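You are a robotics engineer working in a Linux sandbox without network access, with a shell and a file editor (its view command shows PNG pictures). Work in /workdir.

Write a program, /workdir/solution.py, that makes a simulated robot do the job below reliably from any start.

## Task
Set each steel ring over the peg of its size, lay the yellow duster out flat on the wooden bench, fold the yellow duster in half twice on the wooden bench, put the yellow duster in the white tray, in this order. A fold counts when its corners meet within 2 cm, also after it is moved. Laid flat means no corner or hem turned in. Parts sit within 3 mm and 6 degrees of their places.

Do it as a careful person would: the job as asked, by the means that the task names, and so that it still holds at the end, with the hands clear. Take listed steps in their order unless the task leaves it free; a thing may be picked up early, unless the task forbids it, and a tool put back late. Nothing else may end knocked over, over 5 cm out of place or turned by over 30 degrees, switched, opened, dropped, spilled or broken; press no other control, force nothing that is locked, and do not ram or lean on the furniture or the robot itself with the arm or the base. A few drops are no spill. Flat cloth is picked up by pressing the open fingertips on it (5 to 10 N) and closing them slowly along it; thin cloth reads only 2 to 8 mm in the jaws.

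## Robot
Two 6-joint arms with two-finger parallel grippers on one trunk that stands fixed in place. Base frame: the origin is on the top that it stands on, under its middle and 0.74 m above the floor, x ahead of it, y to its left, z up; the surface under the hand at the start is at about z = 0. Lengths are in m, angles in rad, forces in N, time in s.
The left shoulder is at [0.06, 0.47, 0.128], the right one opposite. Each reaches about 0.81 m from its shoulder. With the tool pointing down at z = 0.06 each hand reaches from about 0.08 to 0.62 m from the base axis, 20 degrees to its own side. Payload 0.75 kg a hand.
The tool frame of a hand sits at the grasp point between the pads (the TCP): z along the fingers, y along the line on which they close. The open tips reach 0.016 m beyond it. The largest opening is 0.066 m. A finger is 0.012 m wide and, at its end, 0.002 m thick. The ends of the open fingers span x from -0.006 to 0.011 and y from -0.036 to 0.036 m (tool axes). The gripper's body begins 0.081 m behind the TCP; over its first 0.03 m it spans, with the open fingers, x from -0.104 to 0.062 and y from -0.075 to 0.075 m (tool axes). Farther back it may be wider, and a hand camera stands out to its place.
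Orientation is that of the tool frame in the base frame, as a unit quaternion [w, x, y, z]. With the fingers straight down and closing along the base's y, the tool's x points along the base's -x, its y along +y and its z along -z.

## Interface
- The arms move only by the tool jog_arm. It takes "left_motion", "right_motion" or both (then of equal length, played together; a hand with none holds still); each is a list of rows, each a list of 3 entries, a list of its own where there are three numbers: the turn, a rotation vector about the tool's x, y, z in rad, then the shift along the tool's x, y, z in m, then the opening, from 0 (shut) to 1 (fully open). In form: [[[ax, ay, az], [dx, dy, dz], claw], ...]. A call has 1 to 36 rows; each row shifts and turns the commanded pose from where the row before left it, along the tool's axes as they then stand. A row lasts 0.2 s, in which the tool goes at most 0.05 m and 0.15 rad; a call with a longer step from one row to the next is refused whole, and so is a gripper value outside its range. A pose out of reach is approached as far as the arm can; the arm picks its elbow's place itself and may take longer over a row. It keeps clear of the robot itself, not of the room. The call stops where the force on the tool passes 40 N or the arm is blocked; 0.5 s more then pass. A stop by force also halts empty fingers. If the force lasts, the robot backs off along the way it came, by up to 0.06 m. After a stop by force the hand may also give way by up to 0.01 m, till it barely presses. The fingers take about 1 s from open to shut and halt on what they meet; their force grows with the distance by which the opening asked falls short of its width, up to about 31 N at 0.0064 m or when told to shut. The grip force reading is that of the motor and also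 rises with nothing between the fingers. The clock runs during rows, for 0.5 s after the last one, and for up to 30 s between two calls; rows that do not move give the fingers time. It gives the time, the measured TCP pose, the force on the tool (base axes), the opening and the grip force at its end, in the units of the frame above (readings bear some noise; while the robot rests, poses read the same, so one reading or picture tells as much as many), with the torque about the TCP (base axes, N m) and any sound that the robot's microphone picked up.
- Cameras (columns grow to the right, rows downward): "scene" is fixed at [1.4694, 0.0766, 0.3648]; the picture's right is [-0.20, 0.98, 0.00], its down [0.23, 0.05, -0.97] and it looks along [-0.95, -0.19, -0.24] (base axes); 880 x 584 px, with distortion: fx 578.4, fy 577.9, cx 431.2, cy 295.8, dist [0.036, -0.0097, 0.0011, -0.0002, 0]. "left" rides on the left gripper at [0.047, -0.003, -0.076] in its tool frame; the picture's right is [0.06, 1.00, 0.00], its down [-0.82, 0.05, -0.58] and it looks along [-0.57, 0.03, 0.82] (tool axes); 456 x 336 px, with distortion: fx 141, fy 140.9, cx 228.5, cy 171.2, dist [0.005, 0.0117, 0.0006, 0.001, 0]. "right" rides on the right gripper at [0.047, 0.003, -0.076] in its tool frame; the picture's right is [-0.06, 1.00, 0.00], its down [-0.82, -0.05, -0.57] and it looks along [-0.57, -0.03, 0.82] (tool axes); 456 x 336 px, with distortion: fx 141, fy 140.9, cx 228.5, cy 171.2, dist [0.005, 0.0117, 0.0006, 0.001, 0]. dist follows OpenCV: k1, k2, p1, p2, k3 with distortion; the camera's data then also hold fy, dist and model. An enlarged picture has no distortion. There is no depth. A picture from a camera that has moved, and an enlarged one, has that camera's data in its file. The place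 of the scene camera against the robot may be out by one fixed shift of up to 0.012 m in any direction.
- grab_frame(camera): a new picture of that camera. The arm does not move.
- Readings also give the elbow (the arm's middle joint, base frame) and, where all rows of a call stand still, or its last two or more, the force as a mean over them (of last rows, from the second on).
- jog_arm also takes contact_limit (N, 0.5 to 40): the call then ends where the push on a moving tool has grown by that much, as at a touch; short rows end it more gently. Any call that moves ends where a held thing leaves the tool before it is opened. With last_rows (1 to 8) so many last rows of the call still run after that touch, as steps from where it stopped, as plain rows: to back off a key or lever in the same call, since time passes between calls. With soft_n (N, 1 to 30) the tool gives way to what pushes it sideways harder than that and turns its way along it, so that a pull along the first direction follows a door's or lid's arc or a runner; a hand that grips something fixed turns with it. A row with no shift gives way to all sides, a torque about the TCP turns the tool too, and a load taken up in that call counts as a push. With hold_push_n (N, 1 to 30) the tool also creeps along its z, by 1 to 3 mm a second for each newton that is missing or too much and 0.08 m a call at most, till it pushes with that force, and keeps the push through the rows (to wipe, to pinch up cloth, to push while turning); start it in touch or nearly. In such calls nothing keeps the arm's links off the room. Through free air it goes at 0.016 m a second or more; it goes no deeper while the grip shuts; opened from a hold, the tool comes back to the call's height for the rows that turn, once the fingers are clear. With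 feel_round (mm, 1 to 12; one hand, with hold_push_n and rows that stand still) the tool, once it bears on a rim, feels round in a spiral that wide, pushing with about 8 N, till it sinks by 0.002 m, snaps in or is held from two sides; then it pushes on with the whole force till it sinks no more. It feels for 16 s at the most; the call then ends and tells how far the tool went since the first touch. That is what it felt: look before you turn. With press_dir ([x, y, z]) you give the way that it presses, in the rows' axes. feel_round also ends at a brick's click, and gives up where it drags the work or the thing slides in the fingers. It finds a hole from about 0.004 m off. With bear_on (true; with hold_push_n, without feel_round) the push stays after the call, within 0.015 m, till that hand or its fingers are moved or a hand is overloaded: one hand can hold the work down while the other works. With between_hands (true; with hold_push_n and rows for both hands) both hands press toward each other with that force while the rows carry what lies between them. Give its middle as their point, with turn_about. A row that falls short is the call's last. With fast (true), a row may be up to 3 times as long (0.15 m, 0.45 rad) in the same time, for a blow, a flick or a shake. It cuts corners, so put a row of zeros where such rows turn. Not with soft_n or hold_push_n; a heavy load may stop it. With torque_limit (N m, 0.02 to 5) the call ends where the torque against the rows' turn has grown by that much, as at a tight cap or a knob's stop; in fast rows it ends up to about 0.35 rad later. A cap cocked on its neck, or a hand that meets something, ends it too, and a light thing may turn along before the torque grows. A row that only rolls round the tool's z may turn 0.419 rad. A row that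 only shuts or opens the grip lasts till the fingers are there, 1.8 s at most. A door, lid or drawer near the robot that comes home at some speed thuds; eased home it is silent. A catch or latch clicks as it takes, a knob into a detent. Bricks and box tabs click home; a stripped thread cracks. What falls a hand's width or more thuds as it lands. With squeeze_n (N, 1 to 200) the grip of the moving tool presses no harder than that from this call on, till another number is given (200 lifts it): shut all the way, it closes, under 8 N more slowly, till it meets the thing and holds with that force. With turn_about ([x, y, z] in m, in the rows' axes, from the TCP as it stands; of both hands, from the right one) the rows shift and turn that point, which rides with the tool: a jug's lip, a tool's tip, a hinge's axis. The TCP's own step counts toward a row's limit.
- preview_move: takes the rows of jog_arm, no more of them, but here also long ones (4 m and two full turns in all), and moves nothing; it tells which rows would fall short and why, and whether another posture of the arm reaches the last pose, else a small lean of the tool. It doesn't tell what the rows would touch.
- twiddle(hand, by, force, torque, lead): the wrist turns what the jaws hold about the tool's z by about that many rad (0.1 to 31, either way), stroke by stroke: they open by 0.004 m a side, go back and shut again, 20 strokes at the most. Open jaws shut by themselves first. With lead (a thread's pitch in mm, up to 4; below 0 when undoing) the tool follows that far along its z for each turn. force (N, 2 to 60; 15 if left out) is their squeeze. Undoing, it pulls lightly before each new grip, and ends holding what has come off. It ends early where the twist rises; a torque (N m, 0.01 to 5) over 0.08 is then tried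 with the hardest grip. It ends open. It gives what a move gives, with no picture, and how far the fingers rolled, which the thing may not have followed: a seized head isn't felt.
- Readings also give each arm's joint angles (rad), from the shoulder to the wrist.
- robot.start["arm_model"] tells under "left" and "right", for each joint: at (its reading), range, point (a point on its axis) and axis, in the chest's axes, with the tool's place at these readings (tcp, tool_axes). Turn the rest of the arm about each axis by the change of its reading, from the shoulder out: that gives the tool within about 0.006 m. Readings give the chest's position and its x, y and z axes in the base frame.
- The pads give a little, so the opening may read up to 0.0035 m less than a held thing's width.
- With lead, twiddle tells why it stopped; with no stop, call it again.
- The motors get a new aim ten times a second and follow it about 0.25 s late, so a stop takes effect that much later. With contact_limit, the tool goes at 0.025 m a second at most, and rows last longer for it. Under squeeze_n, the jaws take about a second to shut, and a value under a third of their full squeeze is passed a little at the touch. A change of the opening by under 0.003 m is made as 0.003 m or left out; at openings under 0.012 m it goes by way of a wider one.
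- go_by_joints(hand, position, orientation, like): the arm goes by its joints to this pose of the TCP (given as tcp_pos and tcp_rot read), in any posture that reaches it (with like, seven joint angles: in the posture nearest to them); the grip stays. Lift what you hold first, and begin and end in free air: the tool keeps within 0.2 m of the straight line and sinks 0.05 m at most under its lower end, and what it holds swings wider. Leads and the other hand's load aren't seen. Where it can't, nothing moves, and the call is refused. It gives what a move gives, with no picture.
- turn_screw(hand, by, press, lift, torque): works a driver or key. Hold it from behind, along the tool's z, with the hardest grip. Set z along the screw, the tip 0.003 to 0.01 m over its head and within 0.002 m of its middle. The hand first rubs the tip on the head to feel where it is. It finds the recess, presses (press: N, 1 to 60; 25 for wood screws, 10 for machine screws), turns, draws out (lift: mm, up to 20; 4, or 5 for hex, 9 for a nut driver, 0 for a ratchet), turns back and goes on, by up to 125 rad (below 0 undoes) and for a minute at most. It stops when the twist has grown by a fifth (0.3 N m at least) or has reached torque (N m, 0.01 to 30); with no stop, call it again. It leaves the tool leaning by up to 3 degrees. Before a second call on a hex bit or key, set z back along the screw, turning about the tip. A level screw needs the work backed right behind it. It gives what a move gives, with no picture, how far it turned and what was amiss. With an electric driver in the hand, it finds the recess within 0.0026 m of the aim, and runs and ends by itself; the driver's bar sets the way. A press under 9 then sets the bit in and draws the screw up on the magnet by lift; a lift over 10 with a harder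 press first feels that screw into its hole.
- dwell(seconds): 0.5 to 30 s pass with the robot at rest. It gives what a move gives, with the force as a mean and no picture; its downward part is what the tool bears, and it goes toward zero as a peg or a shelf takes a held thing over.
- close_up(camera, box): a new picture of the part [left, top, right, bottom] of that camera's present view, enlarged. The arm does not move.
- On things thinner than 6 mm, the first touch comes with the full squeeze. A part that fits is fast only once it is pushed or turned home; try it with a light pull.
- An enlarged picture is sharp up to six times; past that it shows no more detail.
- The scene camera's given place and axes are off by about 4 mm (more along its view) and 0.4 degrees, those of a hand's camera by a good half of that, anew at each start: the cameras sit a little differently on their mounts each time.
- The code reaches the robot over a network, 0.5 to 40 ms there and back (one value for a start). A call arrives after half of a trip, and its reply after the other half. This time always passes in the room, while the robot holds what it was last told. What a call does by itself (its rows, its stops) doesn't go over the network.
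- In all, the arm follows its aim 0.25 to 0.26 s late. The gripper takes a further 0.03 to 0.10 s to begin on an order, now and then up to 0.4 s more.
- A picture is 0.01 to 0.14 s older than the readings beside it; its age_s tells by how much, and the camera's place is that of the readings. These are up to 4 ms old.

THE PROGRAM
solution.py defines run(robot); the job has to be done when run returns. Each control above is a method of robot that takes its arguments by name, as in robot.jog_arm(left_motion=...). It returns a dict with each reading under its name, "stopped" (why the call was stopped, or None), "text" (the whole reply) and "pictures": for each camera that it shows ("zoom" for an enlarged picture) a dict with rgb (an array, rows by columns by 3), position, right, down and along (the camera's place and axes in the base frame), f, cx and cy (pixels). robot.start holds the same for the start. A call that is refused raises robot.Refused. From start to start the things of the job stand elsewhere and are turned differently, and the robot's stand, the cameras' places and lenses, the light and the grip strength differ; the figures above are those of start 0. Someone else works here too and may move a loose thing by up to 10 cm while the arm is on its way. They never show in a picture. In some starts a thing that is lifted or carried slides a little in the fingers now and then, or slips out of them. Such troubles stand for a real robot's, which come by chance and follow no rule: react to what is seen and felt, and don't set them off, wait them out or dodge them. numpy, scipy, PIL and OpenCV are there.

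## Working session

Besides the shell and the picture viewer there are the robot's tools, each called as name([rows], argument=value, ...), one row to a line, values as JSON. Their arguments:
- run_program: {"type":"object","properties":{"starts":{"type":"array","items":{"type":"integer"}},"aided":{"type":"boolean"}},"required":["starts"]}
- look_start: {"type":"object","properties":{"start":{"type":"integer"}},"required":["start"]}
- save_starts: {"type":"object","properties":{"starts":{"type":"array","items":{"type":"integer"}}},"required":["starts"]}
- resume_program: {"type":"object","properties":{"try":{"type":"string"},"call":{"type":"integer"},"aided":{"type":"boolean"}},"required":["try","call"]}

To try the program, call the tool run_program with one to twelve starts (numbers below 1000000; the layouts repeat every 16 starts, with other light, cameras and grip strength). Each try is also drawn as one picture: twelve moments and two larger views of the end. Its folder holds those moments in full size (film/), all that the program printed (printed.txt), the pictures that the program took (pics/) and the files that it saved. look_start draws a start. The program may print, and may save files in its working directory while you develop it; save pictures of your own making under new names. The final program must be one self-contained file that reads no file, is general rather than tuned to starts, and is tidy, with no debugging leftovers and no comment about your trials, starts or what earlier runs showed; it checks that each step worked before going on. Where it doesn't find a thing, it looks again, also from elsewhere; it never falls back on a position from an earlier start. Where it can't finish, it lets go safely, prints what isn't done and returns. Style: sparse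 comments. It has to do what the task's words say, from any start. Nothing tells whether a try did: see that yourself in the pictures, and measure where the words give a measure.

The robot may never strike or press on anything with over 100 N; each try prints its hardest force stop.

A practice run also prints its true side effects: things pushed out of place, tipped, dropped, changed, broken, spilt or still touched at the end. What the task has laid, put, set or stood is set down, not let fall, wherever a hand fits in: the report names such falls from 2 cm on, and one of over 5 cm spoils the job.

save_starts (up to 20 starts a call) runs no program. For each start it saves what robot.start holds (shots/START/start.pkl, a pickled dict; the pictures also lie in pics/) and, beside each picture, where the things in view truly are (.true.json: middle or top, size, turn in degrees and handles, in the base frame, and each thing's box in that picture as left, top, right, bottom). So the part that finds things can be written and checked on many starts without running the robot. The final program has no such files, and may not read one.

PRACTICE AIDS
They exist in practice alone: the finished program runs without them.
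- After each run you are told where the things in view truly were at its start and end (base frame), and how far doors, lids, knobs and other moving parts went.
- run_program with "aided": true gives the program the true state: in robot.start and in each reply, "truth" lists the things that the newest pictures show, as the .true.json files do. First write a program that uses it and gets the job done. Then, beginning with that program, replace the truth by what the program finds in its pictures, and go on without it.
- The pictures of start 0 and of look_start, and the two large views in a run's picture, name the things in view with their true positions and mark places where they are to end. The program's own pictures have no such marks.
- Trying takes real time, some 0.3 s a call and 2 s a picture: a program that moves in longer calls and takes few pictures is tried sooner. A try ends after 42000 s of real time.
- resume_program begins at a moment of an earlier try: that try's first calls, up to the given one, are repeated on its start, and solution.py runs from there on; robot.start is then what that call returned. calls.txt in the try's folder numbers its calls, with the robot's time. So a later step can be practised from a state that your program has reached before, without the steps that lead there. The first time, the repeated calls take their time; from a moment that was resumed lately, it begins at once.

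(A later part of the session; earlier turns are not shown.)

```bash
cd /workdir; python3 exp/seq.py runs/029_start*; sed -n 283,415p src/cloth.py
```

```text
144 S6 .23 qta ii .98 i .98 p p! p ii .98 i .98 p ii .99 ii .0 p ii .0 F .5{5,19} G1.9 G2.1 <not be pinched> .49{13,17} m .31 q short .31 q t <d corner shows> .48 qta ii .0 i .99 p ii .98 F .51{7,13} G1.9 G2.5 <not be pinched> .48{7,17}
145 S6 .27 qta ii .98 F .52{7,15} G2.0 G2.7 .27{19} i .27{10} S3.7 .25{10} DONE@506
      m .33 qta! a ii .58 qta ii .97 p ii .98 F .53{19,24} m .37 q short .36 q short .36 q t
146 S6 .26 qta ii .98 p ii .99 F .51{7,12} G2.3 G2.4 <not be pinched> .48{17,22} G2.3 G2.4 .26{96} .28{59} i .28{61} m .3 q t <d corner shows> .55 qta i .98 ii .99 p ii .0 i .0 p ii .0 F .51{9,21} G2.0 G2.1 <not be pinched> .5{14,26} m .23 qta i
147 S6 .26 q! qta ii .83 p ii .98 p ii .99 ii .0 p p! p ii .99 F .5{6,9} G1.9 G2.7 .27{12} i .26{10} S2.7 .25{12} DONE@758
      m .22 qta ii .98 p ii .0 i .0 p ii .0 i .0 p ii .0
152 S6 .24 qta ii .99 F .51{8,14} G2.5 G2.3 <not be pinched> .5{13,15} G1.9 G2.1 .25{41} .25{42} i .25{41} m .15 qta ii .69 p ii .96 p! p ii .98 F .48{16,23} G3.8 G7.6 .26{35} i .26{35} m .26 q t <d corner shows>
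153 S6 .27 q t! t a ii .9 p ii .0 i .0 p ii .0 i .0 p ii .0 i .0 p ii .0 i .0 p p! p ii .92 p ii .0 F .53{11,25} G2.0 G2.6 .26{56} .26{53} i .27{51} m .32 qta ii .98 i .0
154 S6 .28 qta ii .98 p ii .0 i .0 p ii .0 p ii .98 i .98 F .53{11,19} G2.0 G7.0 .31{218} .31{214} m .24 qta ii .85 p ii .98 i .98 p ii .98 p ii .98 i .98 F .52{10,13} G2.0 G2.3 <not be pinched> .5{19,23} G2.3 G2.3
155 S6 .26 qta ii .96 F .51{6,14} G2.0 G2.1 <not be pinched> .47{7,11} G2.3 G1.7 .28{34} .28{31} i .28{29} m .26 q short .31 q short .25 qta ii .75 p ii .97 i .98 p! p ii .99 F .51{4,9} G1.9 G2.7 .29{38} i .28{42} m .32 qta <rm was held up>
156 S6 .28 q short .33 p ii .53 p ii .98 i .99 F .52{4,7} G1.6 G2.7 .26{20} i .26{19} m .19 qta ii .98 F .51{12,18} G2.2 G2.2 <not be pinched> .5{14,21} m .27 q t <t where it was> .52 q t <d corner shows> .5 m .22 qta ii .44 q
157 S6 .28 qta ii .0 F .51{10,18} G2.1 G2.3 <not be pinched> .49{8,15} G2.3 G2.3 .28{36} i .28{36} m .21 q short .35 q t <d corner shows> .54 p ii .98 i .99 p ii .99 F .51{12,15} G1.8 G2.8 .28{118} .28{68} i .28{68} m .24 qta i .52 q short .29 q short .24
158 S6 .26 qta ii .98 F .52{5,13} G2.3 G2.3 <not be pinched> .5{5,8} G2.3 G2.3 .26{34} i .27{36} m .22 qta ii .96 i .96 p ii .98 F .5{8,16} G1.9 G1.9 <not be pinched> .49{17,22} G1.9 G1.9 .24{100} .24{71} i .24{77} m .31 qta <rm was held up> .62 p i .91 i .95 p p
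159 S6 .25 qta ii .79 q short .31 q short .34 qta ii .99 i .0 p i .97 ii .98 p p! p! p! < pinched there> .99 p p! p! p! < pinched there> .96 m .24 qta ii .98 F .52{4,8} G2.2 G3.0 .29{47} .28{52} i .28{51} m .2 q t
        pose = tips_at(hand, point, yaw, give=TILT)
        self.body.alone(hand, moved(pose, 0.06 * UP), 0.1)
        self.press({hand: pose}, opening, 4, 8.0 * (point[2] < PEG_TOP))
        self.stroke({hand: [pose] * 11}, np.linspace(opening, 0.0, 11))
        self.body.shift(hand, 0.06 * UP, speed=0.08)
        dev_pinch(self.body, hand, opening, DEV['info'][hand])  # dev
        if hand.width < HOLDS:
            raise Trouble("the duster cannot be pinched there")

    def set_down(self, poses, outward, style):
        """Lowers what the hands hold to just over {hand: pose}, opens them and tips the raised edge over outward."""
        body = self.body
        lift, legs = STYLES[style]
        poses = {hand: moved(pose, (lift + self.floor[hand]) * UP - 0.55 * lift * outward[hand]) for hand, pose in poses.items()}
        self.follow([{hand: moved(pose, 0.012 * UP) for hand, pose in poses.items()}], speed=0.12)
        self.follow([{hand: moved(pose, (hand.aim - hand.now)[:3]) for hand, pose in poses.items()}], speed=0.08)
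        dev_down(body, poses)  # dev
        body.move({hand: hand.aim for hand in poses}, grip=0.014 + max(hand.width for hand in poses))
        legs = [{hand: moved(hand.aim, run * outward[hand] + rise * UP) for hand in poses} for run, rise in legs]
        body.move({hand: [leg[hand] for leg in legs] for hand in poses}, speed=0.08)

    def iron(self, hand, corner):
        """Pins the duster with one finger, skims the other out over a corner and presses its tip flat."""
        DEV['step'] = 'iron'  # dev
        steps = [(width, -0.035) for width in np.linspace(0.012, 0.055, 7)]
        for width in (0.058, 0.063):
            steps += 2 * [(width, -0.035)] + 3 * [(width, 0.06)]
        pin = np.clip(corner.flaw / 500 + 0.018, 0.068, 0.09)
        path = [over(hand, corner, level(hand.bearing(corner.tip)), pin - width / 2, lean) for width, lean in steps]
        self.bring(hand, moved(path[0], 0.04 * UP), 0.07, grip=steps[0][0])
        self.press({hand: path[0]}, steps[0][0], 1 + 2 * self.folds, 5.0)
        self.stroke({hand: path}, [width for width, lean in steps])
        log('IRON', hand.side, (corner.tip[:2] * 1000).round(), round(corner.flaw), DEV['info'][hand], hand.force, 'roll', round(hand.now[5], 3), round(path[-1][5], 3))  # dev
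        dev_tamp(self.body, hand, corner)  # dev
        self.body.shift(hand, 0.05 * UP, speed=0.1)

    def spread(self, sheet):
        left, right = self.body.hands
        folded, self.folds = self.folds, 0
        if folded:
            self.lays = 0
        pairs, free = [], [corner for corner in sheet.corners if not self.ground(corner.tip)]
        limit = 6.5 if self.held else 4.8
        for ours, theirs in permutations(free, 2):
            hem, length = unit(ours.tip - theirs.tip), norm(ours.tip - theirs.tip)
            facing = min((theirs.edges @ hem).max(), (ours.edges @ -hem).max())
            again = self.held and max(norm(ours.tip - self.held[0]), norm(theirs.tip - self.held[1])) < 0.06
            if 0.24 < length < 0.31 and hem[1] > -0.1 and facing > 0.9 and max(ours.flaw, theirs.flaw) < limit and not again:
                cost = ours.flaw + theirs.flaw + 100 * max(0.0, SIDE - 0.005 - length) + 2 * (1 - hem[1]) - 4 * (ours.tip + theirs.tip)[0]
                if (max(strain(left, ours, -hem), strain(right, theirs, hem)) < 0.6
                        and room(left.balls(over(left, ours, -hem, 0.03)), right.balls(over(right, theirs, hem, 0.03))) > 0.01):
                    pairs.append((cost, ours, theirs))
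        self.held = None
        if pairs and self.failures < 2 and not folded:
            self.lay_again(*min(pairs, key=lambda pair: pair[0])[1:], 0.055)
            return
        hung_by, self.hung_by = self.hung_by, None
        toward = level(left.bearing(sheet.middle))
        corners = [corner for corner in free if strain(left, corner, toward) < 0.5 and corner.flaw < 9]
        if not corners or folded or self.failures % 3 == 2 or self.in_tray(sheet.outline, 0.03).any():
            self.shake_out(sheet)
            return

        def cost(corner):
            reach = max(0.0, norm(corner.tip - left.shoulder) - 0.42)
            return corner.flaw + 30 * reach - (15 * norm(corner.tip - sheet.middle) if hung_by is None else 70 * norm(corner.tip - hung_by))

        corner = min(corners, key=cost)
        DEV['step'] = 'first'  # dev
        aside = corner.flaw < 4 and sheet.area > 0.36 and not self.failures
        self.take({left: corner}, {left: toward}, *((0.042, 0.05) if aside else (0.036,)))
        self.trail(left)
        self.open_up()

    def lay_again(self, ours, theirs, slack):
        left, right = self.body.hands
        hem = unit(ours.tip - theirs.tip)
        DEV['step'] = 'pair'  # dev
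        seen = self.take({left: ours, right: theirs}, {left: -hem, right: hem})
        self.lay_out(norm(seen[left].tip - seen[right].tip) + slack)

    def shake_out(self, sheet):
        """Hangs the duster up by its middle, so that a corner comes to show."""
        point = sheet.deepest(self.ground)
        hand = self.body.left if norm((point - self.body.left.shoulder)[:2]) < 0.62 else self.body.right
        DEV['step'] = 'middle'  # dev
        self.gather(hand, point, hand.bearing(point), 0.055)
        if self.in_tray(sheet.outline, 0.03).any():
            self.follow([{hand: tips_at(hand, at(point, 0.33), hand.aim[3])}])
        self.trail(hand)
        self.let_go()

    def open_up(self):
        """Takes the corner that trails from the left hand, then its neighbour, and lays the duster out."""
        body, (left, right) = self.body, self.body.hands
        DEV['step'], DEV['tag'] = 'trail', 'trail'  # dev
        spot = at(left.tips, 0.0) - 0.32 * LEFT
        body.travel({right: right.pose(spot, np.pi / 2, 0.0, eye(0.33, 0.1), give=BOTH)}, grip=JAW)
        sheet = Sheet(body.picture(right, spot, 1.8), spot, 0.24)
        dev_cloth('trail')  # dev
        corner = min(sheet.corners, key=lambda corner: corner.flaw - 70 * norm(corner.tip - left.tips), default=None)
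        if corner is None or norm(corner.tip - left.tips) < 0.27 or strain(right, corner, level(0.5)) > 0.6:
            log('SHORT')  # dev
            self.let_go()
            return
        corner = self.take({right: corner}, {right: level(0.5)})[right]
        self.hung_by = None
        width = min(0.375, norm(corner.tip - left.tips) - 0.012)
        yaw = np.clip(right.aim[3], -0.3, 0.8)
        self.drape(width, min(0.26, SIDE ** 2 / (width + 0.03) - 0.011), {left: (-1.2, -1.57), right: (yaw, yaw)})
        body.move({left: left.aim}, grip=0.03)

        DEV['step'], DEV['tag'] = 'apex', 'apex'  # dev
        spot = self.spot = np.array([0.3, self.lane, 0.0])
        sheet = Sheet(self.look(spot, 0.42), spot, 0.25)
        dev_cloth('apex')  # dev
        held = at(right.tips, 0.0)
        corners = [corner for corner in sheet.corners if 0.19 < norm(corner.tip - held) < 0.3 and corner.tip[0] > NEAR + 0.09]
        corner = min(corners, key=lambda corner: corner.flaw - 30 * corner.tip[0], default=None)
        if corner is None:
            raise Trouble("no second corner shows")
        corner = self.take({left: corner}, {left: unit(held - corner.tip)})[left]
        self.lay_out(norm(corner.tip - held) + 0.073)

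    def trail(self, hand):
        """Lets the duster hang from one hand and draws it out on the bench, so that a corner trails."""
        yaw = -hand.sign * np.pi / 2
        start = hand.tips
        path = [((start[0] + 0.27) / 2, start[1], 0.2, 0.3), (0.27, -0.11 * hand.sign, 0.425, 1.0), (0.26, -0.125 * hand.sign, 0.4, 1.0),
                (0.25, 0.02 * hand.sign, 0.34, 0.7), (0.25, 0.2 * hand.sign, 0.19, 0.5), (0.25, 0.38 * hand.sign, 0.04, 0.4)]
        if hand is self.body.right:
            path = path[:3] + [(0.25, 0.0, 0.2, 0.5), (0.25, -0.1, 0.04, 0.3)]
        self.follow([{hand: tips_at(hand, point[:3], yaw, point[3])} for point in path], speed=0.2)
```

```bash
cd /workdir; cat src/dev.py
```

```text
import os, time, pickle, traceback
_LOG = open('log.txt', 'w', buffering=1)
_T0 = time.time()
DEV = {'truth': None, 'pics': 0, 't': 0, 'tag': '', 'n': 0}
START = int(os.getcwd().split('start')[-1].split('_')[0])
NAMES = {'eight': 8, 'twelve': 12, 'sixteen': 16, 'twenty': 20, 'twenty-four': 24, 'thirty': 30}
def log(*a):
    with np.printoptions(precision=4, suppress=True, linewidth=220):
        print(*a, file=_LOG)
def dev_note(body, r, rows=None, options=None):
    dev_merge(r); dt = r['time'] - DEV['t']; DEV['t'] = r['time']; DEV['n'] += 1
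    DEV['read'] = {k: v for k, v in r.items() if k not in ('pictures', 'truth', 'text')}
    if time.time() - _T0 > DEV.get('limit', 1e9): raise SystemExit
    extra = [l[:200] for l in r['text'].split('\n') if not l.startswith(('left_', 'right_', 'chest', 'time', 'left joints allow', 'right joints allow', 'stops so far', 'truth'))]
    s = f"  [{time.time()-_T0:.0f}s t={r['time']:.1f} #{DEV['n']}]"
    for h in body.hands:
        if rows is None or h.side + '_motion' in rows:
            a = h.aim; e = (h.now - a) * 1000
            s += f" {h.side[0].upper()} {np.round(a,3).tolist()} e {np.round(e[:3],1).tolist()}{np.round(e[3:]).astype(int).tolist()} F {h.force.tolist()} w {h.width*1000:.1f}"
    log(s, *extra)
    with open('moves.pkl', 'ab') as f:
        pickle.dump(dict(r={k: v for k, v in r.items() if k not in ('pictures', 'truth')}, sent={h.side: h.sent for h in body.hands}, rows=rows, options=options), f)
def dev_truth(name):
    T = [t for t in (DEV['truth'] or []) if name in t['name']]
    return T[0] if T else None
def dev_ring(bore):
    T = [t for t in (DEV['truth'] or []) if 'setting ring' in t['name'] and NAMES[t['name'].split()[0]] == bore]
    return T[0] if T else None
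def dev_peg(bore):
    T = dev_truth('ring stand')
    return None if T is None else at(T['centre'], PEG_TOP) + [PEG_PLACE[bore] - 0.12, 0, 0]
def dev_cloth(tag=''):
    T = dev_truth('yellow duster')
    if T is None: return None
    c = np.array(T['own_corners'])
    log('DUSTER', tag, 'open', T['lies_open'], 'top', T['top_z'], 'own', T['own_corners'], 'sides', np.linalg.norm(c-np.roll(c,-1,0),axis=1).round(3), 'diag', np.linalg.norm(c[:2]-c[2:],axis=1).round(3))
    return T
def dev_pic(reply, name, box, body):
    p = list(reply['pictures'].values())[0]
    dev_merge(reply); DEV['n'] += 1
    e = dict(cam=name, box=box, tag=DEV['tag'], pic=dict(p, rgb=None), truth=reply.get('truth'), t=DEV['t'], n=DEV['pics'],
             read=DEV.get('read'), png=cv2.imencode('.png', p['rgb'])[1].tobytes())
    if name != 'scene': e['errors'] = getattr(body, name).errors.copy()
    with open('log.pkl', 'ab') as f: pickle.dump(e, f)
    log('  pic', DEV['pics'], name, DEV['tag']); DEV['pics'] += 1
def dev_merge(r):
    DEV['truth'] = list({t['name']: t for t in (DEV['truth'] or []) + (r.get('truth') or [])}.values())
def dev_marks(R):
    log('MARKS stand', R.stand.place if R.stand else None, {b: (((m.place[:3] - dev_ring(b)['centre'] - [0, 0, .007]) * 1000).round().tolist() if dev_ring(b) else m.place[:3].round(3).tolist()) for b, m in R.loose.items()})
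    for h in R.body.hands: log('   errors', h.side, (h.errors * 1000).round(1))
def dev_grasp(hand, ring, pose):
    T = dev_ring(ring.bore)
    log('GRASP', hand.side, ring.bore, ring.middle, 'tilt', round(np.degrees(ring.tilt)), 'swing', round(np.degrees(pose[3] - hand.bearing(pose))), 'tool', round(np.degrees(pose[4])), *([] if not T else ['err', ((ring.middle - T['centre']) * 1000).round(1), T['tilt']]))
def dev_held(hand, held, ring, peg):
    T = dev_ring(ring.bore); P = dev_peg(ring.bore); seen = Held(hand, ring)
    log('HELD', ring.bore, 'score', round(ring.score, 2), 'was', (held.middle * 1000).round(1), round(np.degrees(held.tilt), 1), 'seen', (seen.middle * 1000).round(1), round(np.degrees(seen.tilt), 1), 'lean', np.degrees(ring.lean).round(1),
        *([] if not T or P is None else ['relerr', ((ring.middle - peg - T['centre'] + P) * 1000).round(1), 'ringz', round((ring.middle[2] - T['centre'][2]) * 1000, 1), 'tilt', T['tilt']]))
def dev_over(R, hand, held, peg):
    T = dev_ring(held.bore); P = dev_peg(held.bore)
    if T and P is not None: log('OVER', held.bore, ((T['centre'] - P) * 1000).round(1), T['tilt'])
def dev_placed(view, ring, peg):
    T = dev_ring(ring.bore); P = dev_peg(ring.bore)
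    log('PLACED', ring.bore, 'score', round(ring.score, 2), 'off', ((view.ground(view.project(ring.top), SEAT + THICK) - peg) * 1000).round(1)[:2], 'z', round(ring.top[2] * 1000, 1), 'tilt', round(np.degrees(ring.tilt), 1), *([] if not T or P is None else ['true', ((T['centre'] - P) * 1000).round(1), T['tilt']]))
def dev_scene(body, P, zoom, tag):
    ref = body.robot.start['pictures']['scene']; q = (np.array(P) - ref['position']) @ np.array([ref['right'], ref['down'], ref['along']]).T
    size = np.array(ref['rgb'].shape[1::-1]); c = np.clip(ref['f'] * q[:2] / q[2] + [ref['cx'], ref['cy']] - size / zoom / 2, 0, size - size / zoom)
    box = np.r_[c, c + size / zoom].astype(int).tolist(); DEV['tag'] = tag
    dev_pic(body.robot.close_up(camera='scene', box=box), 'scene', box, body)
DEV.update(step='', lays=0)
V = {}
def dev_cloth(tag=''):
    T = dev_truth('yellow duster')
    if T is None: return None
    c = np.array(T['own_corners'])
    log('DUSTER', tag, 'open', T['lies_open'], 'top', T['top_z'], 'own', (c * 1000).round().astype(int).tolist(), 'sides', (np.linalg.norm(c-np.roll(c,-1,0),axis=1) * 1000).round().astype(int), 'diag', (np.linalg.norm(c[:2]-c[2:],axis=1) * 1000).round().astype(int))
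    return T
def dev_sheet(D, sheet):
    c = sheet.squared()
    log('SHEET', f"t={DEV['t']:.0f} folds", D.folds, 'sm', int(D.smoothed), 'area %.3f' % sheet.area, sheet.whole, 'box', (sides(sheet.frame())[:2] * 1000).round(), 'sides', (sides(c) * 1000).round(), 'blunt', [round(float(k.flaw)) for k in c], 'all', [(int(k.tip[0] * 1000), int(k.tip[1] * 1000), round(float(k.flaw), 1)) for k in sheet.corners])
    dev_cloth('sheet')
    if D.folds or sheet.area > 0.9: dev_scene(D.body, sheet.middle, 2.6 + D.folds, f'state{D.folds}')
def dev_measure(D, sheet, rough, c):
    T = dev_truth('yellow duster'); P = np.array([k.tip for k in c]); extra = []
    if T and not D.folds:
        o = np.array(T['own_corners']); o = o[[norm(o - p).argmin() for p in P]]; d = (P - o)[:, :2]
        extra = ['own', [int(norm(np.array(T['own_corners']) - p).argmin()) for p in P], 'z', (o[:, 2] * 1000).round().astype(int).tolist(), 'err', (d * 1000).round().astype(int).tolist()]
    log('MEASURE', D.folds, 'blunt', [round(float(k.flaw)) for k in c], 'sides', (sides(c) * 1000).round().astype(int).tolist(), 'dents', [round(sheet.hem(s).max() * 1000) for s in range(4)],
        'moved', ((P - [k.tip for k in rough])[:, :2] * 1000).round().astype(int).tolist(), *extra)
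def dev_tamp(body, hand, corner):
    DEV['tag'] = 'tamp'; body.picture(hand, corner.tip + 0.01 * corner.inward, 2.0); T = dev_truth('yellow duster')
    if T: o = np.array(T['own_corners']); k = norm(o - corner.tip).argmin(); log('TAMP own', k, 'z', round(o[k, 2] * 1000))
def dev_tip(hand, guess, seen):
    log('TIP', DEV['tag'], hand.side, (guess.tip[:2] * 1000).round(), *([None] if seen is None else ['moved', ((seen.tip - guess.tip)[:2] * 1000).round(), 'in', round(np.degrees(heading(seen.inward))), 'flaw', round(seen.flaw, 1), getattr(seen, 'parts', np.zeros(1)).round(1)]))
def dev_pinch(body, hand, opening, info):
    DEV['tag'] = 'up ' + DEV['step']; body.picture(hand, hand.tips - 0.03 * UP, 2.2)
    log('PINCH', DEV['step'], hand.side, round(opening * 1000), info, 'w', round(hand.width * 1000, 1), 'OK' if hand.width > 0.0008 else 'FAIL')
    T = dev_truth('yellow duster')
    if T: log('   corners from tips', ((np.array(T['own_corners']) - hand.tips) * 1000).round().astype(int).tolist())
def dev_down(body, poses):
    for h, p in poses.items(): log('DOWN', DEV['step'], h.side, ((h.now - p)[:3] * 1000).round(1), h.force, 'w', round(h.width * 1000, 1))
    dev_scene(body, np.mean([h.tips for h in poses], 0) + [0.05, 0, 0], 3, 'down ' + DEV['step']); dev_cloth('down ' + DEV['step'])
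def dev_hang(body):
    tag = DEV['tag']; dev_scene(body, np.mean([h.tips for h in body.hands if h.grip < 0.1], 0) - 0.13 * UP, 2.2, 'hang ' + DEV['step']); dev_cloth('hang ' + DEV['step']); DEV['tag'] = tag
def dev_spread():
    T = dev_truth('yellow duster')
    if T is None: return 0
    c = np.array(T['own_corners']); return norm(c[:, None] - c).max()
def dev_packet(tag, body=None, point=None, *extra):
    if body is not None: dev_scene(body, point, 5, 'packet ' + tag)
    T = dev_truth('yellow duster')
    if T: log('PACKET', DEV['step'], tag, 'own', (np.array(T['own_corners']) * 1000).round().astype(int).tolist(), 'spread', round(dev_spread() * 1000), 'open', T['lies_open'], 'top', T['top_z'], *extra)
def dev_excess(D, corner, excess, tag):
    hand = D.body.left; DEV['tag'] = 'zoom ' + tag; D.body.picture(hand, corner.tip + 0.015 * corner.inward, 4.5)
    dev_packet(tag, D.body, corner.tip + 0.05 * corner.inward, 'excess', (excess * 1000).round().astype(int).tolist(), 'leeway', round(D.leeway() * 1000, 1))
```

```bash
cd /workdir; cat exp/util.py; python3 exp/util.py 6 325 '^(up fold2|arched)#' runs/029_start14[4-7] runs/029_start15[2-4]
```

```text
import pickle, cv2, numpy as np, sys, glob, os
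from PIL import Image, ImageDraw
def load(run):
    if not run.startswith('/'): run='/workdir/runs/'+run
    L=[]
    with open(run+'/log.pkl','rb') as f:
        while True:
            try: e=pickle.load(f)
            except Exception: break
            L.append(e)
    return L
def pic(e):
    return dict(e['pic'],rgb=cv2.imdecode(np.frombuffer(e['png'],np.uint8),1))
def grid(items,out='/tmp/a.png',cols=6,w=300,aspect=0.7):
    if os.path.exists(out): os.remove(out)
    h=int(w*aspect); m=Image.new('RGB',(w*cols,h*((len(items)+cols-1)//cols)))
    for k,it in enumerate(items):
        if it is None: continue
        rgb,t=it; i=Image.fromarray(rgb); s=min(w/i.width,h/i.height); i=i.resize((int(i.width*s),int(i.height*s)),Image.LANCZOS); ImageDraw.Draw(i).text((3,3),t,fill=(0,255,0)); m.paste(i,(k%cols*w,k//cols*h))
    m.save(out)
if __name__=='__main__':
    # util.py cols w tagregex runs...
    import re
    cols,w,rx=int(sys.argv[1]),int(sys.argv[2]),sys.argv[3]; items=[]
    for r in sys.argv[4:]:
        r=os.path.basename(r.rstrip('/'))
        row=[(pic(e)['rgb'],f"{r.split('start')[-1]}:{e['n']} {e['tag']}") for e in load(r) if re.search(rx,e['tag']+'#'+str(e['n'])+'#'+e['cam'])]
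        items+=row+([None]*(-len(row)%cols) if len(row)>cols//2 else [])
    grid(items,cols=cols,w=w)
```

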